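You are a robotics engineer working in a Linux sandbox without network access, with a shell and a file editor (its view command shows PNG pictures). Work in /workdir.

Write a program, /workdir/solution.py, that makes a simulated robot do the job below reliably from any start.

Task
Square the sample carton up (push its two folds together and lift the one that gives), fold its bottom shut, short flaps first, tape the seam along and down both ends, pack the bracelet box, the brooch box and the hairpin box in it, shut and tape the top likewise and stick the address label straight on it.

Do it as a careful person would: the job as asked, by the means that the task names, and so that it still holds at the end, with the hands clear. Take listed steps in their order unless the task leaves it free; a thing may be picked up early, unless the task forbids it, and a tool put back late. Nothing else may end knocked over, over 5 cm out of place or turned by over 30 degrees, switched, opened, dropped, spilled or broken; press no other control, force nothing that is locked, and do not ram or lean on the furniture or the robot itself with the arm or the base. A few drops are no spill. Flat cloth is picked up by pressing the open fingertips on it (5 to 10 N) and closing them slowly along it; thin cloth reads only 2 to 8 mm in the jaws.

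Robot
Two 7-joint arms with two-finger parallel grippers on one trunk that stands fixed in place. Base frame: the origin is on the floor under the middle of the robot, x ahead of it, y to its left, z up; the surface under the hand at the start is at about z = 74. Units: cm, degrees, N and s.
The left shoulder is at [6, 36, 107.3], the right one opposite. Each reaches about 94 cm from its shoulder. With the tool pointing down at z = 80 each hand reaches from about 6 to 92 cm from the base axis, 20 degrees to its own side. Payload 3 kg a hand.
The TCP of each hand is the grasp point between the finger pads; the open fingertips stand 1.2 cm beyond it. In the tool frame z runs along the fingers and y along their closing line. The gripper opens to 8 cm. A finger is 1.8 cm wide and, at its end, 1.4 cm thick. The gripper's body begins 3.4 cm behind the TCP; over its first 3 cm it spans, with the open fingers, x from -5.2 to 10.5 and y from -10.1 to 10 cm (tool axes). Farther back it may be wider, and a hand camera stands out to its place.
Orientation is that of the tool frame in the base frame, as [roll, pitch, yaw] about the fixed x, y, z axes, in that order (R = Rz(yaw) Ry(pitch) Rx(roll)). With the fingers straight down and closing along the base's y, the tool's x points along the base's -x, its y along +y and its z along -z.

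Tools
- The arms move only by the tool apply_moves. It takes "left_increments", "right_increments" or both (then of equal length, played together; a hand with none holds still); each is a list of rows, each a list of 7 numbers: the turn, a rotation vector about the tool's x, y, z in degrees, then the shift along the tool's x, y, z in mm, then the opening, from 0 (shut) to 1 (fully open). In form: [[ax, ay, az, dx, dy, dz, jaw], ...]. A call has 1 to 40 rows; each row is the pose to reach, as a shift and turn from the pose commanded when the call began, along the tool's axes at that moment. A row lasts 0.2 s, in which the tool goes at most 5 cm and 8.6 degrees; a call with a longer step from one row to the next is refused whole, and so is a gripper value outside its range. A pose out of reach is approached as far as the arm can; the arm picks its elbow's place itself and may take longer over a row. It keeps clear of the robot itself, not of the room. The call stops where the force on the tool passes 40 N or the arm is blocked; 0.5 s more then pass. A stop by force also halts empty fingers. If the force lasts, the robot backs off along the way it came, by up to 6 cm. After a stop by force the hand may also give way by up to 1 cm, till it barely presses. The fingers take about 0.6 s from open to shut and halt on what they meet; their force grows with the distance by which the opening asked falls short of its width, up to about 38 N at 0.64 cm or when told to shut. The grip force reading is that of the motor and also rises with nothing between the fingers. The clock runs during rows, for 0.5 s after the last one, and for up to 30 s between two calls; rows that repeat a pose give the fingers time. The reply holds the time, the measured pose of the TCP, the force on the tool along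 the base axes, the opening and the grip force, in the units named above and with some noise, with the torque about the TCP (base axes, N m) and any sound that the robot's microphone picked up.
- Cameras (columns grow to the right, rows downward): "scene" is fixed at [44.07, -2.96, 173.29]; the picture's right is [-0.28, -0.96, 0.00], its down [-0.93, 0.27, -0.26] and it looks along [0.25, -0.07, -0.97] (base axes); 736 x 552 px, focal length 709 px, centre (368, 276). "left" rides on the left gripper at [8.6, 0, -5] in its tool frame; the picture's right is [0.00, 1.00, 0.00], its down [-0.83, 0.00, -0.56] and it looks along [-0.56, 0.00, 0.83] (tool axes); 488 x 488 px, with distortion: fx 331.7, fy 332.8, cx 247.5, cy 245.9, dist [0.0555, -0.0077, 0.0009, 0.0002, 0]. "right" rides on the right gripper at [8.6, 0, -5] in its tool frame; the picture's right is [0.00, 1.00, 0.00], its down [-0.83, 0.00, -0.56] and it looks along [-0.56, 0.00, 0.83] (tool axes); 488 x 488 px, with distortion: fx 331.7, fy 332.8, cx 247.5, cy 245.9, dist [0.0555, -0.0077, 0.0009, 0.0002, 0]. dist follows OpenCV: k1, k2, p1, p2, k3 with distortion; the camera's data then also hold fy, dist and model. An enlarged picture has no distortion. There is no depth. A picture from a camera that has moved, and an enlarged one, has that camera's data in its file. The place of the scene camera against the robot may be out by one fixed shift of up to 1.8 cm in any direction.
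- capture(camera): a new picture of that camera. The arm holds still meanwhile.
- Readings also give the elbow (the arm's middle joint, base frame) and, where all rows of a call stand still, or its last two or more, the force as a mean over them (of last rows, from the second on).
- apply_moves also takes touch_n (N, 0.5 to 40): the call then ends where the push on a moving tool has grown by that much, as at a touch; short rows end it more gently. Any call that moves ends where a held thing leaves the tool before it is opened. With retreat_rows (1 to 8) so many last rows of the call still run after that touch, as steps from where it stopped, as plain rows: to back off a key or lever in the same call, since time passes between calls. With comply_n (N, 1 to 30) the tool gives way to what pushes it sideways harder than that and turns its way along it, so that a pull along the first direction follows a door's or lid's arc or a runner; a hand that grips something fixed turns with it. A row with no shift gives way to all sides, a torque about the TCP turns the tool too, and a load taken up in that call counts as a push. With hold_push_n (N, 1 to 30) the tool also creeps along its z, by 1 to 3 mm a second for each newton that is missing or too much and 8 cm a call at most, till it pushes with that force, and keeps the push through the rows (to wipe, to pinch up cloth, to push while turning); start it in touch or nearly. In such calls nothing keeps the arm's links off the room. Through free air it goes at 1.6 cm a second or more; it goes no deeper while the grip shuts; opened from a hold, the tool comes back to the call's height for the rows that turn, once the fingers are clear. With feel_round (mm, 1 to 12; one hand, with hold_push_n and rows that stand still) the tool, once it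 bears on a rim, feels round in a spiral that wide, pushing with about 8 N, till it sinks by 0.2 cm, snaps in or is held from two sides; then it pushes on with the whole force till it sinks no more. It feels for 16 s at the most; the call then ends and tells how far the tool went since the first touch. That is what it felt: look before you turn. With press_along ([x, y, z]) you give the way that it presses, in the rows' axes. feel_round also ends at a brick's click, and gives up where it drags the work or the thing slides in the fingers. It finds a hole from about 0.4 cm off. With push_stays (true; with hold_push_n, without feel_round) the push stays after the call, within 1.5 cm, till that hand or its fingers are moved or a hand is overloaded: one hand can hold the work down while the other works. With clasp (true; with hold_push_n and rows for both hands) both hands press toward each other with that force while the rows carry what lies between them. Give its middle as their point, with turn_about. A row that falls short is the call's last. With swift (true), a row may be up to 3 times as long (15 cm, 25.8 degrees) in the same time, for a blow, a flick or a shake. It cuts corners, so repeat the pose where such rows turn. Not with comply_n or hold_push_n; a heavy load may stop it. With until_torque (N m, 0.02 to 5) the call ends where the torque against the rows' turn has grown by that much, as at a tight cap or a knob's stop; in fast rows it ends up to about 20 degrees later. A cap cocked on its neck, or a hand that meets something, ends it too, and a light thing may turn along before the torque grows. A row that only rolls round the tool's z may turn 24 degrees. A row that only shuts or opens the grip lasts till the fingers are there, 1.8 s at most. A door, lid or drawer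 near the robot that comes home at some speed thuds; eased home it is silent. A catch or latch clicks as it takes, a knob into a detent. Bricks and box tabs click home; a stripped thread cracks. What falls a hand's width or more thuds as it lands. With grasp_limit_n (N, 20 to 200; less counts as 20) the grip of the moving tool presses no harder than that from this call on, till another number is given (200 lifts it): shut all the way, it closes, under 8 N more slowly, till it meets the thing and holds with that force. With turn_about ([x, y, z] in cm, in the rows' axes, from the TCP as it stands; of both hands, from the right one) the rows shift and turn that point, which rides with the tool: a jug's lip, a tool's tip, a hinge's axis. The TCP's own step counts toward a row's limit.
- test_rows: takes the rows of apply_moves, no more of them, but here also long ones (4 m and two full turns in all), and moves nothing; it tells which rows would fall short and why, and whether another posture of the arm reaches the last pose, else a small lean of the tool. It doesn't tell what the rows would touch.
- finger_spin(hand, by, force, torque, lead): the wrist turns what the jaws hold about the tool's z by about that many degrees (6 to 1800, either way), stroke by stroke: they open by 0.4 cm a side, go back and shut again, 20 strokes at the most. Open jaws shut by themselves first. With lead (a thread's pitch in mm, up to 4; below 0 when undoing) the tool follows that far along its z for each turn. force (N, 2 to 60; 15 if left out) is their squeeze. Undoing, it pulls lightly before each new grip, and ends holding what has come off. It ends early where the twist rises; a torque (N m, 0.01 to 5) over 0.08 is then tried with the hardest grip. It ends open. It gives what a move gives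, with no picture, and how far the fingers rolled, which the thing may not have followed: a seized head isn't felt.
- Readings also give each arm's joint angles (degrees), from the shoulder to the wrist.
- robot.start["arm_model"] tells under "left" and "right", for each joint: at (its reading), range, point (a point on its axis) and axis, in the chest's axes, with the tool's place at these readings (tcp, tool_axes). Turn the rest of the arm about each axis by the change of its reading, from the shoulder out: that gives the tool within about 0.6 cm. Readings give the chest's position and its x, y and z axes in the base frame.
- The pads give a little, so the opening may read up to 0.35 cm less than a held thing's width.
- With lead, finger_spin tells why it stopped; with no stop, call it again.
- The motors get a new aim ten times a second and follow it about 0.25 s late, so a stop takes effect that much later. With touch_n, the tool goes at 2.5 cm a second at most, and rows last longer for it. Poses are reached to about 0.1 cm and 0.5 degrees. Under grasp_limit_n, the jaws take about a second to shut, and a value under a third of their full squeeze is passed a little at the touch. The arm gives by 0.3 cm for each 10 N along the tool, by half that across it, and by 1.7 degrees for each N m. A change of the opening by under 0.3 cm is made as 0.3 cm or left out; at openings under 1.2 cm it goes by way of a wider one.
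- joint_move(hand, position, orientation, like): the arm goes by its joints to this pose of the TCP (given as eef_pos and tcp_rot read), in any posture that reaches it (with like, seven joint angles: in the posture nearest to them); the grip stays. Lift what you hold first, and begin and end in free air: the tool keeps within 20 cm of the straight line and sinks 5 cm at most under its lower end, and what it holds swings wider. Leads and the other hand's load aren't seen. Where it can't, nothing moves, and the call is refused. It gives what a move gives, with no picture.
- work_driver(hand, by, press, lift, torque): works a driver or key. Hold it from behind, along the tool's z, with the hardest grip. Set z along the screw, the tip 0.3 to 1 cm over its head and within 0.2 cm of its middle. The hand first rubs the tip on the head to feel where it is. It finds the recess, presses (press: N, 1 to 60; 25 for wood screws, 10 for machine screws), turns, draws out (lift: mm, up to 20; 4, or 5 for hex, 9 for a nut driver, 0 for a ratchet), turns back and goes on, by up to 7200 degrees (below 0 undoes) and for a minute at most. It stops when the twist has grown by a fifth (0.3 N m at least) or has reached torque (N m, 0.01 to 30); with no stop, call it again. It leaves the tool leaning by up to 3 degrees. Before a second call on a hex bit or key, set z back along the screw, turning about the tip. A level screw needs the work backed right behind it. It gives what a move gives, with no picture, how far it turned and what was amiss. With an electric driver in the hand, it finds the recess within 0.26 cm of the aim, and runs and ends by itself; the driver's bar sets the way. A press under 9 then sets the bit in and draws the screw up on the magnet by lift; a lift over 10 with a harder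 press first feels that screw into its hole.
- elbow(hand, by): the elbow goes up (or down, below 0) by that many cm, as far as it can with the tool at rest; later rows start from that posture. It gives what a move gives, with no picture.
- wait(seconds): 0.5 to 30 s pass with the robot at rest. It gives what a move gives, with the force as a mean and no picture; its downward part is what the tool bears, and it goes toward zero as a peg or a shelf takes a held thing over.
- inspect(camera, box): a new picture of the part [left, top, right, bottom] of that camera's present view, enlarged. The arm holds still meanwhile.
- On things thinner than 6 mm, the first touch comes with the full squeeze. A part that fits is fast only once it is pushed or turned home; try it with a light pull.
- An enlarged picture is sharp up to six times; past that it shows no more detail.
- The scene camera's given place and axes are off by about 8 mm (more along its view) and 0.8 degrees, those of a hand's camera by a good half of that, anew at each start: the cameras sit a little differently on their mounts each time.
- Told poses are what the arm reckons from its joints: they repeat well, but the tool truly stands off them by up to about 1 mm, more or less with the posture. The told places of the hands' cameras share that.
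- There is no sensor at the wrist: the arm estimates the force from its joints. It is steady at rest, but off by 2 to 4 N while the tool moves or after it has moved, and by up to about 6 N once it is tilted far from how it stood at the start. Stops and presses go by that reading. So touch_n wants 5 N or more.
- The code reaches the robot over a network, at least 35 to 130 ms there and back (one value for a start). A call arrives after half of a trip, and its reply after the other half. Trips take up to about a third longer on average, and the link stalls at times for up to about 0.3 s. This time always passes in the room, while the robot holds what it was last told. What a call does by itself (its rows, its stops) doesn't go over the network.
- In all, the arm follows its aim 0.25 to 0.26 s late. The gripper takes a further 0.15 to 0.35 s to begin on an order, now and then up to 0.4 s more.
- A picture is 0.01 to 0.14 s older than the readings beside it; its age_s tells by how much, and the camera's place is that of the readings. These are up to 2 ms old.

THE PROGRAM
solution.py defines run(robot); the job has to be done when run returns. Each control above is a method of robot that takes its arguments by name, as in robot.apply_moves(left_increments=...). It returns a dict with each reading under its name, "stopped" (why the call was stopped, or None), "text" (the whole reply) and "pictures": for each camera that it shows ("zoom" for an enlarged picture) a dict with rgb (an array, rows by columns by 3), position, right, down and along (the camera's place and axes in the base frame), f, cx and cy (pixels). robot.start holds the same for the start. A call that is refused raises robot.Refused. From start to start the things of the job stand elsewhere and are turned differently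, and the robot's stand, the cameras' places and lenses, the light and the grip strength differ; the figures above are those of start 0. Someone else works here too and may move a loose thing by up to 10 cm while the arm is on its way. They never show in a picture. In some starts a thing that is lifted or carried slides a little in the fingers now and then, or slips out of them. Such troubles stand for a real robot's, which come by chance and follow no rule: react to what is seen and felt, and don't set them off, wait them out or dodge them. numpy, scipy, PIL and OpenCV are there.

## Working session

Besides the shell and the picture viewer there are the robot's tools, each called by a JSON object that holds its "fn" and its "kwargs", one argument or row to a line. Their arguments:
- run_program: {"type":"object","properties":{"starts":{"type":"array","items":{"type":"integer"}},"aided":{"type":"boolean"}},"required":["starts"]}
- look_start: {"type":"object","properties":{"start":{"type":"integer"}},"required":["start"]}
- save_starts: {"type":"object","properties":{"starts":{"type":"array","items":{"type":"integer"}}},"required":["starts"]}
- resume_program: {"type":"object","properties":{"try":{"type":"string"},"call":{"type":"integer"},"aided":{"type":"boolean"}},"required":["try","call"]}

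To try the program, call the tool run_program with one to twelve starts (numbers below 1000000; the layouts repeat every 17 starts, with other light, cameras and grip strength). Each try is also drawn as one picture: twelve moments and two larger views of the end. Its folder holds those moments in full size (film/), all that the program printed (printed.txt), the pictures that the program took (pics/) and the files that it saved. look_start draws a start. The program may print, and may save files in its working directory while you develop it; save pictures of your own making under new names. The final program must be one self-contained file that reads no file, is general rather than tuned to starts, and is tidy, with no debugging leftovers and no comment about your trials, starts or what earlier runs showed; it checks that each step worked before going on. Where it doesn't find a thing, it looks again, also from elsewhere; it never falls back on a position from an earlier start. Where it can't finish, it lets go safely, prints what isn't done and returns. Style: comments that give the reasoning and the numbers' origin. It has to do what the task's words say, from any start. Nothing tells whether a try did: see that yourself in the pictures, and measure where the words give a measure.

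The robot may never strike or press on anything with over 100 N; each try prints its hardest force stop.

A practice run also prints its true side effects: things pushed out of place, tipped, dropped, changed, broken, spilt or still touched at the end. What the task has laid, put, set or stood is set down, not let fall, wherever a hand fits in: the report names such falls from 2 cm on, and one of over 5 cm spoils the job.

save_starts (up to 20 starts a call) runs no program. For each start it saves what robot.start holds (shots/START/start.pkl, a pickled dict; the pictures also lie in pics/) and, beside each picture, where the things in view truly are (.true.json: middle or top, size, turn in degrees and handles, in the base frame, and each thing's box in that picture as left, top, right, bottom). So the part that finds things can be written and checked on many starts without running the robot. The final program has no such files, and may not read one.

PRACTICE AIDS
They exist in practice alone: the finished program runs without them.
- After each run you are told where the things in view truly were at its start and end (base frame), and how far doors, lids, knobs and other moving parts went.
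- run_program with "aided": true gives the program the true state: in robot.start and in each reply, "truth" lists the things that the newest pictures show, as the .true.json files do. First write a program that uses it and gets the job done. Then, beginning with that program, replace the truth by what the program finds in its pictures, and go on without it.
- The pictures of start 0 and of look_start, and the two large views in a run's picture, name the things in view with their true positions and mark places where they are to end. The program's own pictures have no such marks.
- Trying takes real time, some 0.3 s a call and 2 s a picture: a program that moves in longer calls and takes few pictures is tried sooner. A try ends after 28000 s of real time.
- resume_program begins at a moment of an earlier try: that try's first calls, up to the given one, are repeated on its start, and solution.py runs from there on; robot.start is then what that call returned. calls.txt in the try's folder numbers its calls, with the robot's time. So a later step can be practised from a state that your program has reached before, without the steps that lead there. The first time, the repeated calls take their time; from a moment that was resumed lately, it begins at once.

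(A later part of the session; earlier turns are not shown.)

```bash
cd /workdir && grep -n -E "^(STEP|!!)" runs/118_start145/log.txt | cut -c1-150; awk '/^STEP 11 /,/^STEP 14 /' runs/118_start145/log.txt | cut -c1-210 | head -150
```

```text
14:STEP 0 clear_workplace call 13
30:STEP 1 drag_flat call 25
53:STEP 2 open_tube call 47
73:STEP 3 stand_tube call 68
93:STEP 4 square_up call 84
120:STEP 5 crease_short_flaps call 109
134:STEP 6 tape_seam call 123
218:STEP 7 check_tape call 186
224:STEP 8 turn_over call 192
241:STEP 9 spread_long_flaps call 206
254:STEP 10 pack call 218
276:STEP 11 pack call 236
292:!! unseen the carton is not to be seen e0.08 c0.00 #250
293:!! SETBACK #250 the carton is not to be seen pack:1390 carton:1035
333:STEP 12 slide_carton call 288
340:!! SETBACK #295 the right hand fell short of its pose slide_carton:1598 take_carton:1581
374:STEP 13 slide_carton call 329
381:!! SETBACK #336 the right hand fell short of its pose slide_carton:1598 take_carton:1581
415:STEP 14 slide_carton call 370
422:!! SETBACK #377 the right hand fell short of its pose slide_carton:1598 take_carton:1581
456:STEP 15 slide_carton call 411
463:!! SETBACK #418 the right hand fell short of its pose slide_carton:1598 take_carton:1581
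497:STEP 16 slide_carton call 452
504:!! SETBACK #459 the right hand fell short of its pose slide_carton:1598 take_carton:1581
538:STEP 17 pack call 493
560:STEP 18 pack call 511
574:!! SETBACK #523 stopped in row 6 (left hand): the held thing left the tool; the commanded pose is now the measured one pack:1389 carry_box:1358
STEP 11 pack call 236
#237 j R[67.0 -35.7 107.3] F[-1 1 -0] w8.0 q[2 11 -1 104 0 65 -121] el137 
   carton upr [54.7 -15.2] h-59.4 sk93 l0 r0 n-76 f-73 err[0.2 -0.0] -0.4 e0.48 c0.00 
#239 a L[54.0 -17.7 105.3] F[-1 0 -2] w5.8 
#240 j L[68.9 21.0 105.3] F[1 -0 -0] w5.8 q[15 33 -0 71 -3 95 -8] el129 
#241 a L[69.0 20.9 105.3] F[1 0 -1] w6.8 
#242 a L[68.9 20.9 88.0] F[-1 -0 1] w6.8 
   hairpin [65.8 22.2] 157 err[-0.1 -0.0] 0.2 e0.71 c0.78 
#244 a L[69.0 20.8 80.5] F[-1 0 -0] w6.8 
   hairpin [65.7 22.3] 157 err[-0.2 -0.0] 0.1 e0.66 c0.81 
#246 a L[68.8 20.9 77.0] F[0 -0 1] w6.8 
#247 a L[68.8 20.9 77.0] F[0 -0 1] w4.3/18 
#248 a L[55.2 -11.5 92.8] F[-2 0 0] w4.3/19 
#  moved sample carton [61.0 -10.8 79.0] y-59 (#247) -> [52.6 -21.8 79.0] y-41 t90
#  moved brooch box [52.9 -16.8 76.9] y48 (#247) -> [46.8 -30.0 76.9] y66 t9
#  moved hairpin box [65.9 22.2 75.5] y-113 (#247) -> [55.1 -11.4 87.9] y43 t72
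!! unseen the carton is not to be seen e0.08 c0.00 #250
!! SETBACK #250 the carton is not to be seen pack:1390 carton:1035
#251 a L[68.9 21.0 92.8] F[-1 1 -0] w4.3/19 
#  moved hairpin box [55.1 -11.4 87.9] y43 (#250) -> [67.5 21.5 88.0] y-111 t52
#252 a L[68.8 20.9 79.1] F[0 1 2] w4.3/20 
#  moved hairpin box [67.5 21.5 88.0] y-111 (#251) -> [65.5 22.3 76.4] y-113 t12
#253 a L[68.8 20.9 77.3] F[-1 -0 1] w4.2/18 in row 10 (left hand): the force on the tool changed by as much as was asked; the commanded pose now l
#254 a L[68.8 20.9 77.3] F[-1 -0 0] w6.8 
#255 a L[68.9 21.0 88.0] F[0 0 -0] w6.8 
#256 a L[68.9 21.0 88.0] F[0 0 -0] w8.0 
#257 a L[70.2 20.5 91.7] F[-1 0 0] w8.0 
#258 a L[70.1 20.5 110.0] F[-0 -0 0] w8.0 
#259 a R[67.0 -35.7 107.3] F[-1 0 -1] w8.0 
#260 a R[67.0 -35.8 110.0] F[0 -1 -2] w8.0 
#261 j R[59.0 -41.0 121.9] F[-1 1 -1] w8.0 q[-1 -5 -4 103 -0 82 -120] el140 
#262 j L[59.0 3.0 121.9] F[0 -1 0] w8.0 q[28 13 5 80 -1 87 -82] el136 
#265 j R[54.0 -61.0 114.0] F[-1 1 -2] w8.0 q[-18 -4 -10 112 -1 71 73] el139 
#266 j L[54.0 23.0 114.0] F[-2 -1 1] w8.0 q[-10 -12 23 121 5 70 111] el140 
#269 j R[72.0 -57.0 112.0] F[-1 0 -0] w8.0 q[-18 19 0 88 3 63 26] el134 
#270 j L[72.0 19.1 112.0] F[-3 0 -0] w8.0 q[21 17 -7 92 -0 62 60] el135 
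#273 j R[54.0 -55.0 114.0] F[0 0 -1] w8.0 q[-21 -16 -2 130 7 51 -53] el140 
#274 j L[54.0 17.0 114.0] F[-1 1 0] w8.0 q[25 -16 -1 130 -9 52 2] el140 
#277 j R[64.0 -65.0 110.0] F[-1 0 -1] w8.0 q[-30 17 4 92 -1 72 -141] el135 
#278 j L[64.0 27.0 110.0] F[-1 -0 1] w8.0 q[15 6 -7 107 1 67 -107] el138 
#281 j R[70.0 -49.0 108.0] F[-1 -0 -0] w8.0 q[-25 19 16 93 -6 69 -188] el135 
#282 j L[70.0 11.0 108.0] F[-0 0 0] w8.0 q[18 25 5 83 -2 73 -158] el132 
   true gun [68.4 -55.3 76.9] [0 0 -4] 
   gun [68.4 -55.4] [0 0 -3] err[0.0 -0.1] 0.8 e0.65 c0.41 
   gun [68.4 -55.4 76.9] [0 0 -3] err[0.0 -0.1] 0.8 e0.66 c0.40 s3582
   label [91.0 11.5] 12 err[0.0 0.1] 0.0 e0.72 c0.88 
   carton upr [47.9 -28.0] h-41.4 sk93 l-2 r-0 n-76 f-69 err[0.2 -0.1] -0.4 e0.44 c0.00 true 93 0 0 -77 -68
   carton upr [47.9 -28.0] h-41.4 sk93 l-2 r-0 n-76 f-69 err[0.2 -0.1] -0.4 e0.44 c0.00 true 93 0 0 -77 -68
#285 j R[57.6 -36.6 107.3] F[-3 -2 -1] w8.0 q[-8 -6 8 125 1 61 -140] el140 
#286 j L[38.1 -19.4 107.3] F[-1 -1 1] w8.0 q[57 16 4 97 -1 67 19] el135 
   carton upr [47.9 -27.8] h-41.2 sk93 l-2 r-0 n-76 f-69 err[0.0 0.0] -0.2 e0.41 c0.00 
   packed False bracelet -39.7 39.4 75.6 41 0
   packed False hairpin -20.1 49.2 75.5 18 0
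   bracelet [44.1 27.8] 1 err[0.1 -0.2] 0.9 e0.50 c0.78 
   fallen bracelet [44.1 27.8 75.6] [0 0 1] ([44.0, 28.0, 75.6], 0)
   hairpin [65.1 22.4] 157 err[-0.1 -0.0] 0.4 e0.54 c0.72 
   fallen hairpin [65.1 22.4 75.5] [0 0 157] ([65.2, 22.4, 75.5], 0)
STEP 12 slide_carton call 288
#289 j L[38.1 -19.2 107.3] F[-2 -1 1] w8.0 q[57 16 4 98 -1 67 19] el136 
#290 j R[57.6 -36.4 107.3] F[-0 -2 -0] w8.0 q[-8 -5 8 124 1 61 -140] el139 
   carton upr [47.9 -27.8] h-41.1 sk93 l-2 r-0 n-76 f-69 err[0.0 0.0] -0.1 e0.42 c0.00 
#293 j R[61.5 -38.5 106.0] F[-0 -0 -0] w8.0 q[-23 43 16 65 23 128 37] el125 
#294 j L[34.2 -17.1 106.0] F[-4 -1 1] w8.0 q[-33 -48 100 120 143 -1 92] el128 
#295 a L[34.3 -17.1 99.6] F[-3 -0 0] w8.0 q[-37 -54 103 120 165 3 75] el125 R[61.4 -38.5 98.6] F[-2 -0 1] w8.0  left hand out of reach, approached as far as the arm can: row 3 (row 3: the arm would meet the rob
!! SETBACK #295 the right hand fell short of its pose slide_carton:1598 take_carton:1581
#296 a L[34.3 -17.1 99.6] F[-3 -0 0] w8.0 q[-37 -54 103 120 164 3 75] el125 
#297 a L[34.3 -17.1 99.6] F[-3 -0 -0] w8.0 q[-37 -54 103 120 164 3 75] el125  left hand out of reach, approached as far as the arm can: row 1 (row 1: the arm would meet the robot's body; short by 1.0 cm and 0.0
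#298 a L[34.4 -17.3 112.3] F[-3 -1 -1] w8.0 q[-28 -55 89 120 157 4 85] el126 
#299 a R[61.5 -38.5 98.5] F[-2 -0 0] w8.0 
#300 a R[64.3 -40.7 100.3] F[-2 0 0] w8.0 
#301 a R[64.3 -40.7 110.0] F[-0 -2 0] w8.0 
#302 j L[51.0 3.0 122.0] F[-2 -0 1] w8.0 q[29 -1 7 97 0 83 -34] el139 
#303 j R[51.0 -41.1 122.0] F[-1 -1 -2] w8.0 q[-6 -20 -0 117 0 82 -76] el140 
#306 j R[46.0 -61.0 114.0] F[0 -1 -1] w8.0 q[-34 -16 2 125 1 70 67] el140 
#307 j L[46.0 23.0 114.0] F[-0 1 1] w8.0 q[-28 -32 38 133 20 75 100] el138 
#310 j R[64.0 -57.0 112.0] F[-2 -1 -1] w8.0 q[-26 5 5 108 4 58 23] el138 
#311 j L[64.0 19.0 112.0] F[-2 -1 -1] w8.0 q[17 3 0 110 -3 58 64] el138 
#314 j R[46.0 -55.0 114.0] F[-0 -1 -0] w8.0 q[-28 -29 1 141 9 54 -12] el139 
#315 j L[45.9 17.0 114.0] F[-1 -1 0] w8.0 q[27 -29 1 141 -8 54 52] el139 
#318 j R[56.0 -65.0 110.0] F[-1 0 -1] w8.0 q[-29 4 -2 109 -0 67 -100] el138 
#319 j L[56.0 27.0 110.0] F[-1 1 0] w8.0 q[12 -8 -2 123 -0 65 -60] el140 
#322 j R[62.0 -49.0 108.0] F[-2 -0 -1] w8.0 q[-21 4 8 112 -1 64 -148] el138 
#323 j L[62.0 11.0 108.0] F[-1 1 1] w8.0 q[19 11 6 103 -1 66 -110] el137 
   true gun [68.4 -55.3 76.9] [0 0 -4] 
   gun [68.4 -55.4] [0 0 -3] err[0.0 -0.1] 0.7 e0.63 c0.47 
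   gun [68.4 -55.4 76.9] [0 0 -3] err[0.0 -0.1] 0.7 e0.63 c0.47 s3478
   label [91.0 11.6] 12 err[0.1 0.2] -0.2 e0.63 c0.87 
   carton upr [47.9 -28.0] h-41.3 sk93 l-2 r-0 n-77 f-69 err[0.2 -0.1] -0.3 e0.45 c0.00 true 93 -1 0 -77 -68
   carton upr [47.9 -28.0] h-41.3 sk93 l-2 r-0 n-77 f-69 err[0.2 -0.1] -0.3 e0.45 c0.00 true 93 -1 0 -77 -68
#326 j R[57.7 -36.5 107.3] F[-1 -0 -1] w8.0 q[-1 -5 1 124 0 61 -140] el140 
#327 j L[38.1 -19.4 107.3] F[0 -1 0] w8.0 q[56 16 4 97 -1 67 19] el135 
   carton upr [47.9 -27.9] h-41.2 sk93 l-2 r-0 n-77 f-69 err[0.1 -0.0] -0.2 e0.41 c0.00 
   packed False bracelet -39.7 39.5 75.6 41 0
   packed False hairpin -20.0 49.2 75.5 18 0
   bracelet [43.9 27.9] 0 err[-0.1 -0.1] 0.2 e0.56 c0.65 
   fallen bracelet [43.9 27.9 75.6] [0 0 0] ([44.0, 28.0, 75.6], 0)
   hairpin [65.1 22.5] 158 err[-0.1 0.0] 0.5 e0.51 c0.70 
   fallen hairpin [65.1 22.5 75.5] [0 0 158] ([65.2, 22.4, 75.5], 0)
STEP 13 slide_carton call 329
#330 j L[38.1 -19.3 107.3] F[0 -1 1] w8.0 q[56 16 4 98 -1 67 19] el135 
#331 j R[57.6 -36.5 107.3] F[-2 -0 -2] w8.0 q[-1 -5 1 124 0 61 -139] el140 
   carton upr [47.9 -27.9] h-41.1 sk93 l-2 r-0 n-77 f-69 err[0.1 -0.0] -0.1 e0.42 c0.00 
#334 j L[34.3 -17.0 105.9] F[-3 -0 1] w8.0 q[-33 -48 99 120 145 -0 90] el127 
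#335 j R[61.4 -38.7 106.0] F[-1 1 -0] w8.0 q[-24 43 15 66 24 128 37] el125 
#336 a L[34.3 -17.0 99.8] F[-4 -0 1] w8.0 q[-37 -54 103 120 164 4 77] el124 R[61.4 -38.6 98.6] F[1 0 1] w8.0  left hand out of reach, approached as far as the arm can: row 3 (row 3: the arm would meet the robot
!! SETBACK #336 the right hand fell short of its pose slide_carton:1598 take_carton:1581
#337 a L[34.3 -17.0 99.8] F[-2 -1 1] w8.0 q[-37 -54 103 120 163 4 77] el124 
#338 a L[31.5 -14.8 101.5] F[-2 -1 0] w8.0 q[-28 -52 98 125 163 2 77] el126 
#339 a L[31.5 -14.9 110.0] F[-3 -1 0] w8.0 
#340 a R[61.4 -38.6 98.5] F[0 -0 1] w8.0 
#341 a R[64.3 -40.9 100.3] F[0 1 0] w8.0 
#342 a R[64.3 -40.9 109.9] F[-1 0 1] w8.0 
#343 j L[55.0 3.0 122.0] F[-2 -0 1] w8.0 q[32 6 2 90 -0 85 -56] el138 
#344 j R[54.9 -41.0 122.0] F[-1 1 -0] w8.0 q[-5 -12 -0 110 -0 82 -96] el140 
#347 j R[50.0 -61.0 114.0] F[-0 -1 1] w8.0 q[-28 -10 -1 119 -0 70 70] el140 
#348 j L[50.0 23.0 114.0] F[0 0 0] w8.0 q[-16 -21 29 127 11 71 108] el139 
#351 j R[68.0 -57.0 112.0] F[-0 -1 0] w8.0 q[-22 12 3 99 3 60 25] el137 
#352 j L[68.0 19.0 111.9] F[-0 -0 2] w8.0 q[23 10 -7 102 -2 59 62] el137 
#355 j R[50.0 -54.9 114.0] F[-1 -1 0] w8.0 q[-25 -22 -0 136 8 52 -30] el140 
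#356 j L[50.0 17.0 114.0] F[-2 0 1] w8.0 q[25 -22 0 136 -8 52 30] el140 
#359 j R[60.0 -65.0 110.0] F[-2 0 -0] w8.0 q[-28 10 -0 101 0 69 -118] el137 
#360 j L[60.0 27.0 110.0] F[-1 0 -0] w8.0 q[15 -1 -5 116 -0 66 -80] el139 
#363 j R[66.0 -49.0 108.0] F[-1 -1 -0] w8.0 q[-17 11 5 103 -1 66 -167] el137 
#364 j L[66.0 11.0 108.0] F[-1 -0 0] w8.0 q[19 18 4 94 -1 69 -132] el135 
   true gun [68.4 -55.3 76.9] [0 0 -4] 
   gun [68.4 -55.4] [0 0 -3] err[0.0 -0.1] 0.7 e0.67 c0.47 
   gun [68.4 -55.4 76.9] [0 0 -3] err[0.0 -0.1] 0.7 e0.67 c0.47 s3687
   label [91.0 11.6] 12 err[0.0 0.2] 0.1 e0.66 c0.77 
   carton upr [47.9 -28.0] h-41.2 sk93 l-2 r-0 n-76 f-69 err[0.1 -0.1] -0.2 e0.44 c0.00 true 93 -1 0 -77 -68
   carton upr [47.9 -28.0] h-41.2 sk93 l-2 r-0 n-76 f-69 err[0.2 -0.1] -0.2 e0.44 c0.00 true 93 -1 0 -77 -68
#367 j R[57.6 -36.5 107.3] F[0 1 0] w8.0 q[0 -5 -1 125 0 61 -139] el140 
#368 j L[38.1 -19.4 107.3] F[-2 1 1] w8.0 q[59 16 1 97 -0 67 19] el135 
   carton upr [47.9 -27.8] h-41.2 sk93 l-2 r-0 n-76 f-69 err[0.1 0.0] -0.2 e0.41 c0.00 
   packed False bracelet -39.7 39.4 75.6 41 0
   packed False hairpin -20.1 49.2 75.5 18 0
   bracelet [43.9 27.8] 0 err[-0.1 -0.2] 0.4 e0.54 c0.78 
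   fallen bracelet [43.9 27.8 75.6] [0 0 0] ([44.0, 28.0, 75.6], 0)
   hairpin [65.1 22.4] 158 err[-0.1 -0.0] 0.6 e0.53 c0.75 
   fallen hairpin [65.1 22.4 75.5] [0 0 158] ([65.2, 22.4, 75.5], 0)
STEP 14 slide_carton call 370
```

```bash
cd /workdir && cat src/a_base.py
```

```text
"""Set up a folding carton, pack three gift boxes in it, tape it shut and label it.

Lengths are in cm, angles in degrees, forces in N, all in the robot's base frame.
Everything is found with the two hand cameras, which are first calibrated on the table.
"""
import collections
import contextlib
import copy
import functools
import itertools
import math
from dataclasses import dataclass, field, replace

import cv2
import numpy as np
from scipy import ndimage
from scipy.optimize import least_squares
from scipy.spatial import ConvexHull
from scipy.spatial.transform import Rotation

X, Y, Z = np.eye(3)
HANDS = ('left', 'right')
OTHER = {'left': 'right', 'right': 'left'}
TABLE = 74.0
SHOULDER = {'left': np.array([6.0, 36.0, 107.3]), 'right': np.array([6.0, -36.0, 107.3])}
OPEN = 8.0      # the jaws' full opening
TIP = 1.2       # the fingertips stand this far beyond the TCP


class Snag(Exception):
    """A step did not go as planned."""


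class Slip(Snag):
    """A held thing has left the fingers."""


# ---------------------------------------------------------------- geometry

def vec(*values):
    return np.array(values, float)


def first(items):
    return items[0]


def unit(v):
    return np.asarray(v, float) / np.linalg.norm(v)


def level(v):
    return vec(v[0], v[1], 0)


def sind(angle):
    return math.sin(math.radians(angle))


def cosd(angle):
    return math.cos(math.radians(angle))


def wrap(angle, period=360):
    return (angle + period / 2) % period - period / 2


def direction(heading):
    return vec(cosd(heading), sind(heading), 0)


def heading_of(v):
    return math.degrees(math.atan2(v[1], v[0]))


def turned(axis, angle):
    return cv2.Rodrigues(unit(axis) * math.radians(angle))[0]


def rotvec(R):
    return Rotation.from_matrix(R).as_rotvec(degrees=True)


def angle_between(Ra, Rb):
    return float(np.linalg.norm(rotvec(Ra.T @ Rb)))


def tool(toward, lean, camera):
    """Tool axes: fingers leaning from straight down toward a level direction, camera (tool x) on a given side."""
    z = toward * sind(lean) - Z * cosd(lean)
    x = unit(camera - z * (camera @ z))
    return np.column_stack([x, np.cross(z, x), z])


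def upright(camera):
    """Tool axes with the fingers straight down."""
    return tool(X, 0, camera)


@dataclass
class Pose:
    """A place and axes; for a hand also the opening of its jaws (None leaves it as it is)."""
    p: np.ndarray
    R: np.ndarray
    gap: float = None

    def __add__(self, shift):
        return Pose(self.p + shift, self.R, self.gap)

    def __matmul__(self, other):
        return Pose(self.p + self.R @ other.p, self.R @ other.R, other.gap)

    def inverse(self):
        return Pose(-self.R.T @ self.p, self.R.T)

    def place(self, points):
        return np.asarray(points, float) @ self.R.T + self.p

    def at_height(self, z):
        return Pose(vec(self.p[0], self.p[1], z), self.R, self.gap)

    def opened(self, gap):
        return Pose(self.p, self.R, gap)

    @property
    def heading(self):
        return heading_of(self.R[:, 0])

    @property
    def angles(self):
        return Rotation.from_matrix(self.R).as_euler('xyz', degrees=True)


def lying_at(p, heading):
    return Pose(np.asarray(p, float), turned(Z, heading))


def posed(p, angles):
    """The pose with this roll, pitch and yaw."""
    return Pose(np.asarray(p, float), Rotation.from_euler('xyz', angles, degrees=True).as_matrix())


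def tip_at(point, R, edge, gap):
    """The pose that puts the fingertips' end, `edge` along tool x from their middle, on a point."""
    return Pose(point - R @ vec(edge, 0, TIP), R, gap)


def patch(middle, heading, length, width):
    """A block over a rectangle of the table."""
    return lying_at(level(middle) + TABLE * Z, heading), vec(length, width, 20)


def clearance(points, blocks):
    """Least distance from points to blocks (pose of the middle, size); below 0 inside one."""
    least = math.inf
    for pose, size in blocks:
        q = np.abs((points - pose.p) @ pose.R) - np.asarray(size) / 2
        least = min(least, (np.linalg.norm(np.maximum(q, 0), axis=1) + np.minimum(q.max(axis=1), 0)).min())
    return least


# ---------------------------------------------------------------- arms

class Arms:
    """Moves in the base frame, on top of the robot's tool-frame rows."""

    PARK = {'left': Pose(vec(45, 42, 108), upright(-X)), 'right': Pose(vec(45, -45, 108), upright(-X))}

    def __init__(self, robot):
        self.robot = robot
        self.readings = robot.start
        self.aim = {hand: self.pose(hand) for hand in HANDS}

    def call(self, control, **arguments):
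        reply = getattr(self.robot, control)(**arguments)
        if 'left_eef_pos' in reply:
            self.readings = reply
        return reply

    @staticmethod
    def snag(stopped):
        return (Slip if 'left the tool' in stopped else Snag)(stopped)

    def pose(self, hand):
        return posed(self.readings[hand + '_eef_pos'], self.readings[hand + '_tcp_rot']).opened(self.width(hand))

    def width(self, hand):
        return self.readings[hand + '_gripper_width']

    def force(self, hand):
        return vec(*self.readings[hand + '_ft_force'])

    def wait(self, seconds):
        self.call('wait', seconds=seconds)

    def rows(self, ways, step, turn):
        """Cut the hands' ways into equally many poses, each within step and turn of the last."""
        rows = {hand: [self.aim[hand]] for hand in ways}
        for goals in zip(*ways.values()):
            legs = {hand: (rows[hand][-1], goal) for hand, goal in zip(ways, goals)}
            count = max(1, *(math.ceil(max(np.linalg.norm(b.p - a.p) / step, angle_between(a.R, b.R) / turn) - 1e-6)
                             for a, b in legs.values()))
            for hand, (a, b) in legs.items():
                swing, gap = rotvec(a.R.T @ b.R), a.gap if b.gap is None else b.gap
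                for t in np.arange(1, count + 1) / count:
                    R = a.R @ Rotation.from_rotvec(swing * t, degrees=True).as_matrix()
                    rows[hand].append(Pose(a.p + t * (b.p - a.p), R, a.gap + t * (gap - a.gap)))
        return {hand: poses[1:] for hand, poses in rows.items()}

    def move(self, ways, step=3.0, turn=7.0, settle=0, **options):
        """Go through poses ({hand: pose or list}) in straight lines; True if a touch that was asked for came."""
        rows = self.rows({hand: way if isinstance(way, list) else [way] for hand, way in ways.items()}, step, turn)
        rows = {hand: poses + poses[-1:] * settle for hand, poses in rows.items()}
        for row in range(0, len(next(iter(rows.values()))), 40):
            increments = {}
            for hand, poses in rows.items():
                back = self.aim[hand].inverse()
                increments[hand + '_increments'] = [
                    [*map(float, rotvec(q.R)), *map(float, 10 * q.p), float(np.clip(q.gap / OPEN, 0, 1))]
                    for q in (back @ pose for pose in poses[row:row + 40])]
            stopped = self.call('apply_moves', **increments, **options)['stopped']
            for hand, poses in rows.items():
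                self.aim[hand] = poses[row:row + 40][-1]
            short = [hand for hand in rows if np.linalg.norm(self.pose(hand).p - self.aim[hand].p) > 1.6
                     or angle_between(self.pose(hand).R, self.aim[hand].R) > 6]
            if stopped or short:
                for hand in rows:
                    self.aim[hand] = self.pose(hand).opened(self.aim[hand].gap)
                if stopped and 'touch_n' in options and 'as was asked' in stopped:
                    return True
                raise self.snag(stopped or f'the {short[0]} hand fell short of its pose')
        return False

    def go(self, hand, way, **options):
        return self.move({hand: way}, **options)

    def together(self, stations, **options):
        """Take both hands through a list of {hand: pose}."""
        return self.move({hand: [poses[hand] for poses in stations] for hand in HANDS}, **options)

    def shift(self, hand, by, **options):
        return self.go(hand, self.aim[hand] + by, **options)

    def grip(self, hand, gap, **options):
        self.aim[hand] = self.aim[hand].opened(gap)
        self.go(hand, self.aim[hand], settle=5, **options)

    def within_reach(self, hand, pose):
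        """The pose, drawn toward the shoulder where the reach ends."""
        while self.spare_reach(hand, pose) < -0.5:
            pose += unit(level(SHOULDER[hand] - pose.p)) / 2
        return pose

    def column(self, hand, pose, z):
        """The way up from a pose to height z."""
        return [self.within_reach(hand, pose.at_height(height))
                for height in np.linspace(pose.p[2], z, math.ceil((z - pose.p[2]) / 4) + 1)[1:]]

    def follow(self, ways, **options):
        """Move along ways of unequal length; a hand that is through waits at its end."""
        ways = {hand: way for hand, way in ways.items() if way}
        if ways:
            count = max(map(len, ways.values()))
            self.move({hand: way + way[-1:] * (count - len(way)) for hand, way in ways.items()}, **options)

    def rise(self, z, *hands):
        low = [hand for hand in hands if self.aim[hand].p[2] < z - 1]
        self.follow({hand: self.column(hand, self.aim[hand], z) for hand in low}, step=4.5)

    def unwind(self, hand, z):
        """Raise the whole arm about its shoulder. That works even where the wrist's joints are at their limits."""
        shoulder = lying_at(SHOULDER[hand], 0)
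        way = [self.aim[hand]]
        axis = np.cross(way[0].p - shoulder.p, Z)
        while way[-1].p[2] < z:
            way.append(shoulder @ Pose(0 * X, turned(axis, 3)) @ shoulder.inverse() @ way[-1])
        self.go(hand, way)

    @staticmethod
    def posture(hand, pose):
        """Joint angles near the usual elbow-up posture for a pose."""
        side = 1 if hand == 'left' else -1
        bearing = heading_of(pose.p - SHOULDER[hand])
        tilt = Rotation.align_vectors([-Z], [pose.R[:, 2]])[0]
        # Joint 7 runs from -209 to 119 and follows the tool's yaw against the arm's bearing.
        roll = wrap(side * (heading_of(-tilt.apply(pose.R[:, 0])) - bearing) + 45) - 45
        return [-side * bearing, 15, 0, 120, 0, 50, roll]

    def swing(self, hand, pose, like=None):
        """Go by the joints, which also sets the arm's posture."""
        reply = self.call('joint_move', hand=hand, position=[float(x) for x in pose.p],
                          orientation=[float(x) for x in pose.angles],
                          like=[float(x) for x in like or self.posture(hand, pose)])
        self.aim[hand] = (self.pose(hand) if reply['stopped'] else pose).opened(self.aim[hand].gap)
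        if reply['stopped']:
            raise self.snag(reply['stopped'])

    def lower_elbow(self, hand, z):
        """In straight moves the elbow creeps upward, which takes the wrist through its singular posture."""
        by = z - self.readings[hand + '_elbow'][2]
        if by < -2:
            self.call('elbow', hand=hand, by=float(by))

    def hop(self, goals, high, like=None):
        """Up, across by the joints and straight down to the goals."""
        self.rise(high, *goals)
        ways = {hand: self.column(hand, goal, max(high, goal.p[2]))[::-1] + [goal] for hand, goal in goals.items()}
        # The hand whose goal lies clearer of the other hand goes first.
        order = sorted(goals, key=lambda hand: -np.linalg.norm(ways[hand][0].p - self.aim[OTHER[hand]].p))
        for hand in order:
            try:
                self.swing(hand, ways[hand][0], like and like.get(hand))
            except self.robot.Refused:
                # No direct way: a hand that is still to move steps aside, and this one starts afresh.
                for other in order[order.index(hand):][::-1]:
                    self.swing(other, self.PARK[other].at_height(high))
                self.swing(hand, ways[hand][0], like and like.get(hand))
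        self.follow({hand: way for hand, way in ways.items()
                     if len(way) > 1 or way[0].gap not in (None, self.aim[hand].gap)}, step=4.5)

    def crossing(self, hand, goal):
        """A straight way to the goal on which the hand spins in the sense that its last joint has room for."""
        start, side = self.aim[hand], 1 if hand == 'left' else -1
        spin = (side * (self.posture(hand, goal)[6] - self.posture(hand, start)[6])
                + heading_of(goal.p - SHOULDER[hand]) - heading_of(start.p - SHOULDER[hand]))
        lean = Rotation.from_matrix((turned(Z, spin) @ start.R).T @ goal.R).as_rotvec()
        return [Pose(start.p + t * (goal.p - start.p), turned(Z, t * spin) @ start.R @ cv2.Rodrigues(t * lean)[0],
                     start.gap) for t in np.linspace(0, 1, 17)]

    def carry(self, hand, goal, load, blocks):
        """Take a load (points in the tool's axes) to over the goal, no higher than it must go: it might slip."""
        way = self.crossing(hand, goal)
        points = np.vstack([part - pose.p[2] * Z for pose in way
                            for part in (pose.place(load), self.outline(hand, pose))])
        z = max(way[0].p[2], goal.p[2])
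        while clearance(points + z * Z, blocks) < 1.5 and z < 125:
            z += 1
        self.go(hand, [self.within_reach(hand, pose.at_height(z)) for pose in way], step=2.5, settle=1)

    def park(self, *hands, high=108):
        self.hop({hand: self.PARK[hand].at_height(high) for hand in hands
                  if np.linalg.norm(self.aim[hand].p - self.PARK[hand].at_height(high).p) > 1}, high)

    def give_way(self, hand, point):
        """Park a hand, and farther out if the other one is to work at a point on its side."""
        if abs(point[1] - self.PARK[hand].p[1]) > 32:
            self.park(hand)
        else:
            self.hop({hand: self.PARK[hand] + vec(-10, math.copysign(23, self.PARK[hand].p[1]), 4)}, 108)

    def outline(self, hand, pose):
        """Points on the outside of a hand and its wrist, for judging room."""
        half = pose.gap / 2
        points = [(x, y, z) for x in (-2, 2) for y in np.linspace(-10.1, 10.1, 9) for z in (-3.4, -10)]
        points += [(x, y, z) for x, z in ((-5.2, -4.2), (6.7, -3.2), (10.5, -3.2)) for y in (-1.7, 0, 1.7)]
        points += [(x, s * (half + y), z) for x in (-0.9, 0.9) for s in (-1, 1) for y, z in ((1.4, TIP), (2.6, -3.4))]
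        # The wrist's housing begins 11 cm behind the TCP, on the side of the shoulder;
        # the forearm bulges toward the other arm.
        aside = unit(np.cross(pose.R[:, 2], SHOULDER[hand] - pose.p))
        inward, inner = np.cross(aside, pose.R[:, 2]), aside if hand == 'right' else -aside
        housing = [pose.p - back * pose.R[:, 2] + d * inward + s * inner
                   for d in (4, 8, 12, 17) for s, back in ((-5, 11), (0, 11), (5, 11), (9, 14), (13.5, 14))]
        return np.vstack([pose.place(points), housing])

    def spare_roll(self, hand, pose):
        """How much farther the last joint could turn in the usual posture."""
        return 164 - abs(self.posture(hand, pose)[6] + 45)

    @staticmethod
    def spare_reach(hand, pose):
        """How much farther the wrist, 21 cm behind the TCP, could go from the shoulder."""
        return 78.5 - np.linalg.norm(pose.p - 21 * pose.R[:, 2] - SHOULDER[hand])
```

```bash
cd /workdir && awk '/^STEP 10 /,/^STEP 11 /' runs/118_start145/log.txt | cut -c1-200; awk '/^STEP 17 /,0' runs/118_start145/log.txt | cut -c1-200; ls runs/118_start145/pics | tail -120 | tr '\n' ' ' | cut -c1-1500; grep -h "moved hairpin\|moved brooch" runs/118_start1*/log.txt | grep -E " t[0-9]+" | awk '{print $NF}' | sort | uniq -c | sort -k2 -V | tr '\n' ' '
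```

```text
STEP 10 pack call 218
#219 j R[67.0 -35.6 107.3] F[-1 2 -0] w8.0 q[2 11 -1 104 0 65 -121] el137 
   carton upr [54.9 -15.2] h-59.5 sk93 l0 r0 n-76 f-73 err[0.3 0.1] -0.5 e0.46 c0.00 
#221 j L[66.9 13.3 105.3] F[-2 1 -0] w8.0 q[7 29 12 79 8 87 43] el131 
#222 a L[66.9 13.2 105.3] F[-1 1 -1] w7.6 
#223 a L[66.9 13.3 88.6] F[-1 0 0] w7.6 
   brooch [64.7 12.2] 26 err[0.0 0.0] 0.3 e0.73 c0.84 
#225 a L[66.9 13.3 81.1] F[-1 1 1] w7.6 
   brooch [64.6 12.2] 26 err[0.1 0.0] 0.1 e0.70 c0.82 
#227 a L[66.8 13.3 77.6] F[-1 0 2] w7.6 
#228 a L[66.8 13.3 77.6] F[-1 0 2] w5.0/18 
#229 a L[54.1 -17.9 96.8] F[-2 1 -0] w5.0/18 
#  moved brooch box [64.7 12.2 75.8] y116 (#228) -> [53.0 -16.8 94.3] y45 t20
   carton upr [54.7 -15.1] h-59.2 sk93 l0 r0 n-76 f-73 err[0.0 0.0] -0.2 e0.30 c0.00 
#232 a L[54.0 -17.8 84.8] F[-0 0 -0] w5.0/18 
#  moved brooch box [53.0 -16.7 94.3] y45 (#231) -> [52.9 -16.6 82.3] y45 t20
#233 a L[54.0 -17.7 80.9] F[-2 -1 1] w5.0/18 
#  moved brooch box [52.9 -16.6 82.3] y45 (#232) -> [52.8 -16.6 78.4] y45 t20
#234 a L[53.9 -17.7 80.8] F[-1 0 2] w5.8 
#  moved brooch box [52.8 -16.6 78.4] y45 (#233) -> [52.9 -16.8 76.9] y48 t9
#235 a L[53.9 -17.7 100.0] F[-1 0 0] w5.8 
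   packed True brooch 0.6 -2.5 76.9 17 9
STEP 11 pack call 236
STEP 17 pack call 493
#494 j R[65.9 -43.6 107.3] F[0 -0 -2] w8.0 q[-4 10 -4 106 1 64 -146] el137 
   carton upr [47.9 -27.9] h-41.3 sk93 l-2 r-0 n-76 f-69 err[0.1 -0.0] -0.3 e0.50 c0.00 
#496 j L[68.3 21.2 105.3] F[-1 -0 -0] w8.0 q[15 32 -1 74 -2 94 -8] el130 
#497 a L[68.2 21.1 105.3] F[-2 -0 -0] w6.8 
#498 a L[68.2 21.1 88.0] F[-0 1 -1] w6.8 
   hairpin [65.2 22.4] 157 err[-0.0 0.0] 0.4 e0.72 c0.78 
#500 a L[68.4 21.1 80.5] F[-2 1 2] w6.8 
   hairpin [65.2 22.4] 157 err[-0.0 0.0] 0.4 e0.68 c0.80 
#502 a L[68.3 21.1 77.0] F[-0 1 1] w6.8 
#503 a L[68.4 21.1 77.0] F[-0 1 1] w4.3/18 
#504 a L[47.2 -24.2 93.7] F[0 0 0] w4.3/18 
#  moved hairpin box [65.2 22.4 75.5] y-113 (#503) -> [49.6 -25.7 91.2] y58 t20
   carton upr [47.8 -27.9] h-41.5 sk93 l-2 r-0 n-76 f-69 err[0.1 -0.1] -0.5 e0.35 c0.00 
#507 a L[47.3 -24.2 84.8] F[-1 1 1] w4.3/17 
#  moved hairpin box [49.6 -25.7 91.2] y59 (#506) -> [49.6 -25.6 82.3] y58 t20
#508 a L[47.3 -24.1 80.8] F[0 0 3] w4.3/18 
#  moved hairpin box [49.6 -25.6 82.3] y58 (#507) -> [50.0 -25.8 79.3] y58 t2
#509 a L[47.3 -24.1 80.9] F[-0 -1 1] w4.9 
#  moved hairpin box [50.0 -25.8 79.3] y58 (#508) -> [50.1 -25.8 76.4] y61 t2
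#510 a L[47.2 -24.2 100.0] F[-1 -0 -0] w4.9 
   packed True hairpin 0.3 3.1 76.4 12 2
STEP 18 pack call 511
#512 j R[65.8 -43.8 107.3] F[-2 0 -0] w8.0 q[-4 9 -4 106 1 64 -146] el137 
   carton upr [47.9 -27.9] h-41.4 sk93 l-2 r-0 n-76 f-69 err[0.1 0.0] -0.4 e0.49 c0.00 
#514 a L[47.2 -24.2 105.2] F[-1 -0 0] w4.9 
#515 j L[45.1 27.9 105.3] F[-3 0 1] w4.9 q[11 -25 1 147 0 58 12] el139 
#516 a L[45.2 27.9 105.2] F[-2 0 1] w7.4 
#517 a L[45.2 27.9 87.5] F[-1 -0 0] w7.4 
   bracelet [43.9 28.0] 0 err[-0.1 -0.0] 0.4 e0.73 c0.88 
#519 a L[45.1 28.1 80.0] F[-0 0 -0] w7.4 
   bracelet [43.7 28.0] 0 err[-0.3 -0.0] 0.4 e0.62 c0.86 
#521 a L[44.9 28.0 76.5] F[-1 -0 2] w7.4 
#522 a L[44.9 28.0 76.5] F[-2 0 1] w4.9/19 
#523 a L[44.9 28.1 88.2] F[-0 -1 -1] w4.4 in row 6 (left hand): the held thing left the tool; the commanded pose is now the measured one
#  moved bracelet box [44.0 28.0 75.6] y-90 (#522) -> [45.6 28.3 75.6] y-101 t0
!! SETBACK #523 stopped in row 6 (left hand): the held thing left the tool; the commanded pose is now the measured one pack:1389 carry_box:1358
HALT 523
413_right.json 413_right.png 417_left.json 417_left.png 418_right.json 418_right.png 421_left.json 421_left.png 422_right.json 422_right.png 434_left.json 434_left.png 435_right.json 435_right.png 439_left.json 439_left.png 440_right.json 440_right.png 443_left.json 443_left.png 444_right.json 444_right.png 447_left.json 447_left.png 448_right.json 448_right.png 451_left.json 451_left.png 452_right.json 452_right.png 455_left.json 455_left.png 456_right.json 456_right.png 460_left.json 460_left.png 461_right.json 461_right.png 464_left.json 464_left.png 465_right.json 465_right.png 477_left.json 477_left.png 478_right.json 478_right.png 481_left.json 481_left.png 482_right.json 482_right.png 485_left.json 485_left.png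 486_right.json 486_right.png 490_left.json 490_left.png 491_right.json 491_right.png 494_left.json 494_left.png 495_right.json 495_right.png 498_left.json 498_left.png 499_right.json 499_right.png 502_left.json 502_left.png 503_right.json 503_right.png 506_left.json 506_left.png 507_right.json 507_right.png 520_left.json 520_left.png 521_right.json 521_right.png 524_left.json 524_left.png 525_right.json 525_right.png 528_left.json 528_left.png 529_right.json 529_right.png 532_left.json 532_left.png 533_right.json 533_right.png 536_left.json 536_left.png 537_right.json 537_right.png 540_left.json 540_left.png 541_right.json 541_right.png 545_left.json 545_left.png 546_right.json 546_right.png 548_right.json 548_right.png 552_left.json 552_left.png 554_left.json 5
     39 t0       3 t1       7 t2       8 t3       1 t7       2 t8       7 t9       1 t12       2 t13       2 t14       5 t19      62 t20       3 t22       3 t29       1 t52       1 t72 
```

```bash
cd /workdir && cat src/b_things.py
```

```text
# ---------------------------------------------------------------- the things' shapes

@dataclass
class Shape:
    """What a camera sees of a thing: solid blocks (pose of the middle, size), further lines, spots of one colour.

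    covers are blocks that only hide what lies behind them.
    """
    blocks: list
    lines: list = ()
    colour: str = 'wood'
    spots: np.ndarray = field(default_factory=lambda: np.zeros((0, 3)))
    covers: list = ()

    def at(self, pose):
        return Shape([(pose @ block, size) for block, size in self.blocks], [pose.place(line) for line in self.lines],
                     self.colour, pose.place(self.spots), [(pose @ block, size) for block, size in self.covers])

    def strokes(self):
        """The two ends of every short piece of the edges."""
        lines = [pose.place(line) for pose, size in self.blocks for line in block_edges(*size)] + list(self.lines)
        return np.vstack([line[:-1] for line in lines]), np.vstack([line[1:] for line in lines])

    def hides(self, points, eye):
        """Whether a block lies between each point and the eye."""
        hidden = np.zeros(len(points), bool)
        for pose, size in (*self.blocks, *self.covers):
            start, ray, half = (points - pose.p) @ pose.R, (eye - points) @ pose.R + 1e-9, np.asarray(size) / 2 - 0.02
            crossings = np.sort([(-half - start) / ray, (half - start) / ray], axis=0)
            hidden |= np.maximum(crossings[0].max(axis=1), 0) < np.minimum(crossings[1].min(axis=1), 1)
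        return hidden


@functools.cache
def block_edges(*size):
    return [np.linspace(corner, corner + size[axis] * np.eye(3)[axis], round(size[axis]) + 1)
            for corner in np.array(list(itertools.product((-0.5, 0.5), repeat=3))) * size
            for axis in range(3) if corner[axis] < 0 and size[axis] > 1]


def block(middle, size):
    return lying_at(middle, 0), size


def ring(middle, radius, start=0, end=360):
    angles = np.linspace(start, end, round(radius * (end - start) / 45) + 5)
    return np.array([middle + radius * direction(angle) for angle in angles])


def polygon(corners):
    return np.vstack([np.linspace(a, b, round(np.linalg.norm(b - a)) + 1)
                      for a, b in zip(corners, corners[1:] + corners[:1])])


def spots(middle, length, width, count=6):
    steps = np.linspace(-0.5, 0.5, count)
    return np.array([middle + vec(length * x, width * y, 0) for x in steps for y in steps])


# Colours, as the logarithms of red over green and of blue over green, less those of the table's wood.
PALETTE = {'wood': (0, 0), 'card': (0.11, -0.17), 'print': (0.32, -0.23), 'tape': (0.24, -0.68), 'red': (1.0, 0),
           'white': (-0.13, 0.26), 'blue': (-0.48, 0.62), 'bracelet': (0.3, 1.1), 'brooch': (-0.21, 0.03),
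           'hairpin': (-0.09, -0.19)}

# The carton, measured between the middles of its card: hinge to hinge, wall height, flap length, thickness.
LONG, WIDE, WALL, FLAP, CARD = 22.36, 15.36, 9.6, 7.5, 0.36
SHORT_FLAPS, LONG_FLAPS = ('left', 'right'), ('near', 'far')

# Gift boxes: length, width, height. A box's axes run along these three from its middle.
BOXES = {'bracelet': vec(10.5, 5.0, 3.2), 'brooch': vec(7.5, 5.2, 3.6), 'hairpin': vec(9.5, 4.4, 3.0)}

# The tape gun's axes: from the handle's middle toward the nose, to the roll's side, and away from the steel plate.
ROLL, ROLLER = vec(13.0, 2.65, 0), vec(23.2, -3.2, 0)       # their middles; the radii are 5.35 and 1.2
NOSE_TIP = vec(24.4, 0, -2.9)       # how far the nose and the plate stand out
TAIL = vec(-3.4, 0, 0)
HANDLE = block((0.7, 0, 0), (12.85, 2.0, 2.45))
PLATE = polygon([vec(u, v, -2.9) for u, v in ((5.3, 4), (16, 4), (24.2, -3.2), (23.5, -4.2), (19, -3.1), (5.3, -1.55))])
GUN_BODY = block((14.85, 1.8, -0.25), (19.1, 12.4, 5.3))
GUN_OUTLINE = np.vstack([ring(ROLL, 5.35), PLATE, np.linspace(-5.7 * X, 5 * X, 6)])
GUN_LEVEL = TABLE + 2.9     # the handle's height when it lies on its plate

# Its blue parts are the handle and the roll's hub. Three crossed blocks stand for the round roll.
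GUN = Shape(blocks=[HANDLE],
            lines=[ring(ROLL + w * Z, radius) for w in (2.4, -2.4) for radius in (5.35, 3.64)]
            + [ring(ROLLER + (0.3, 0.1, 2.4), 1.2), PLATE],
            colour='blue',
            spots=np.vstack([spots(ROLL + 2.4 * Z, 4.4, 4.4, 4)]
                            + [spots(out * Z, 10, 1, 4) @ turned(X, angle)
                               for angle, out in ((0, 1.25), (90, 1.02), (180, 1.25), (270, 1.02))]),
            covers=[(lying_at(ROLL, angle), (7.5, 7.5, 4.8)) for angle in (0, 30, 60)]
            + [block((11, 1.2, -2.7), (11.4, 5.5, 0.4))])
# Seen from ahead, the tape's two edges on their way to the roller.
GUN_NOSE = Shape([], [np.linspace((19, -4.2, w), (23.2, -4.4, w), 9) for w in (-2.4, 2.4)], 'tape',
                 spots(0 * X, 2.5, 4, 4) @ turned(X, 90) + (21.8, -4.4, 0))


def on_its_plate(gun):
    return gun.R[2, 2] > cosd(5) and gun.p[2] < GUN_LEVEL + 1


def gun_grip(slide=0.0, turn=0.0):
    """The hand's pose in the gun's axes. It leans so that the handle's tail bears on it: the gun is nose-heavy.

    The jaws leave the gun free to slide along itself and to turn about that tail.
    """
    tail = vec(-3.2, 0, 1.2)
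    return Pose(tail + slide * X, turned(Y, turn)) @ Pose(vec(5.27, 0, 0.08) - tail, tool(X, 27, X))


# The label lies on its feeder and overhangs it. Its axes: from its middle away from the overhang, to the left, up.
LABEL, FEEDER = vec(11.4, 7.6), vec(11.8, 12.0, 7.5)
BARE_LABEL = Shape([block((0, 0, 0), (11.6, 7.7, 0.06))], (), 'white', spots(0.05 * Z, 10.4, 6.6))
FED_LABEL = replace(BARE_LABEL, blocks=BARE_LABEL.blocks + [block((3.05, 0, -3.87), (10.75, 11.8, 7.25))])

# The leaflet is a tent of card. Its axes: from the middle of its front edge to the back, to the left, up.
PANEL = Pose(vec(4.82, 0, 13.25), turned(Y, -70))
LEAFLET = Shape([(PANEL, (28.2, 42, 0.1))], (), 'white', PANEL.place(spots(0.1 * Z, 26, 40, 12)))

# The open fingers' sharp edges, in the tool's axes: the tip, both sides of the light back, and the dark pad's foot.
FINGERS = Shape([], [np.linspace(*np.multiply(ends, (1, side, 1)), 12) for side in (-1, 1) for ends in (
    ((0.9, 4.2, 1), (0.9, 5.3, 1)), ((0.9, 4.9, 0.9), (0.9, 4.9, -0.5)), ((0.9, 5.4, 0.9), (0.9, 5.4, -0.5)),
    ((0.9, 4.9, -0.5), (-0.9, 4.9, -0.5)))])


def box_shape(name, on_side=False):
    """A box shows its lid, which ends half a centimetre over the table. It has its colour all round."""
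    length, width, height = BOXES[name]
    if on_side:
        top = spots(width / 2 * Z, length - 1, height - 1) @ turned(X, 90)
    else:
        top = spots(height / 2 * Z, length - 1, width - 1)
    return Shape([block((0, 0, 0.2), (length, width, height - 0.6))], (), name, top)


@dataclass
class Carton:
    """Where the carton is and how it is folded.

    It lies (on a long wall), stands bottom up (on its open top flaps) or stands upright (on its shut bottom).
    a runs along the seam from the left end to the right one, n across it to the far side.
    skew is the angle from a to the end walls. flaps are the upper four: 0 stands open, 90 is shut.
    """
    c: np.ndarray
    heading: float
    stage: str = 'lying'
    skew: float = 2.0
    flaps: dict = field(default_factory=lambda: dict.fromkeys(SHORT_FLAPS + LONG_FLAPS, 0.0))

    @property
    def a(self):
        return direction(self.heading)

    @property
    def n(self):
        return direction(self.heading + 90)

    @property
    def rim(self):
        """Height of the long flaps' hinges; the short flaps hinge one thickness lower."""
        return TABLE + WALL + (FLAP + 0.1 if self.stage == 'bottom up' else CARD / 2)

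    @property
    def height(self):
        if self.stage == 'lying':
            return TABLE + CARD + WIDE * sind(self.skew)
        return self.rim + FLAP * max(0, *(cosd(angle) for angle in self.flaps.values()))

    @property
    def loose(self):
        """The angles that may have changed and that can be seen."""
        if self.skew < 80:
            return ('skew',)
        return LONG_FLAPS if self.flaps['near'] > 20 else ('skew',) + SHORT_FLAPS + LONG_FLAPS

    def inward(self, side):
        return {'left': self.a, 'right': -self.a, 'near': self.n, 'far': -self.n}[side]

    def folded(self, **flaps):
        return replace(self, flaps={**self.flaps, **flaps})

    def shape(self):
        """Four walls with a flap at either end; the hinges between the walls lie on their inner faces."""
        lower = 90 if self.stage == 'upright' else 0
        across, blocks = direction(self.skew), []
        for side, along, middle, length in (('near', X, -7.5 * across, 22), ('far', -X, 7.5 * across, 22),
                                            ('left', -across, -11 * X, 15), ('right', across, 11 * X, 15)):
            inward = np.cross(Z, along)
            wall = Pose(middle - CARD / 2 * inward, np.column_stack([along, inward, Z]))
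            height = WALL - 2 * CARD * (side in SHORT_FLAPS)
            blocks.append((wall, (length - 0.2, CARD, height)))
            for up, angle in ((1, self.flaps[side]), (-1, lower)):
                hinge = Pose(up * height / 2 * Z, turned(X, -up * angle))
                blocks.append((wall @ hinge @ lying_at(up * FLAP / 2 * Z, 0), (length - 2 * CARD, CARD, FLAP)))
        if self.stage == 'lying':
            # The far wall is on top and shows its print.
            return Shape(blocks, (), 'print', spots(0 * X, 9, 4) @ turned(X, 90) + 7.5 * across + CARD * Y).at(
                Pose(self.c + (TABLE + CARD + 7.5 * sind(self.skew)) * Z, np.column_stack([self.a, Z, -self.n])))
        return Shape(blocks).at(lying_at(self.c + (self.rim - WALL / 2) * Z, self.heading))

    def solids(self):
        """Blocks that a hand has to keep clear of."""
        size = vec(LONG + CARD, WIDE + CARD, self.rim - TABLE)
        body = [(lying_at(self.c + (TABLE + size[2] / 2) * Z, self.heading), size)] if self.skew > 80 else []
        return self.shape().blocks + body

    def on_flap(self, side, angle, out, face):
        """A point on a long flap at this angle, `out` from its hinge, on its inner (1) or outer (-1) face."""
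        m = self.inward(side)
        along, normal = m * sind(angle) + Z * cosd(angle), m * cosd(angle) - Z * sind(angle)
        return self.c - WIDE / 2 * m + self.rim * Z + out * along + face * CARD / 2 * normal
```

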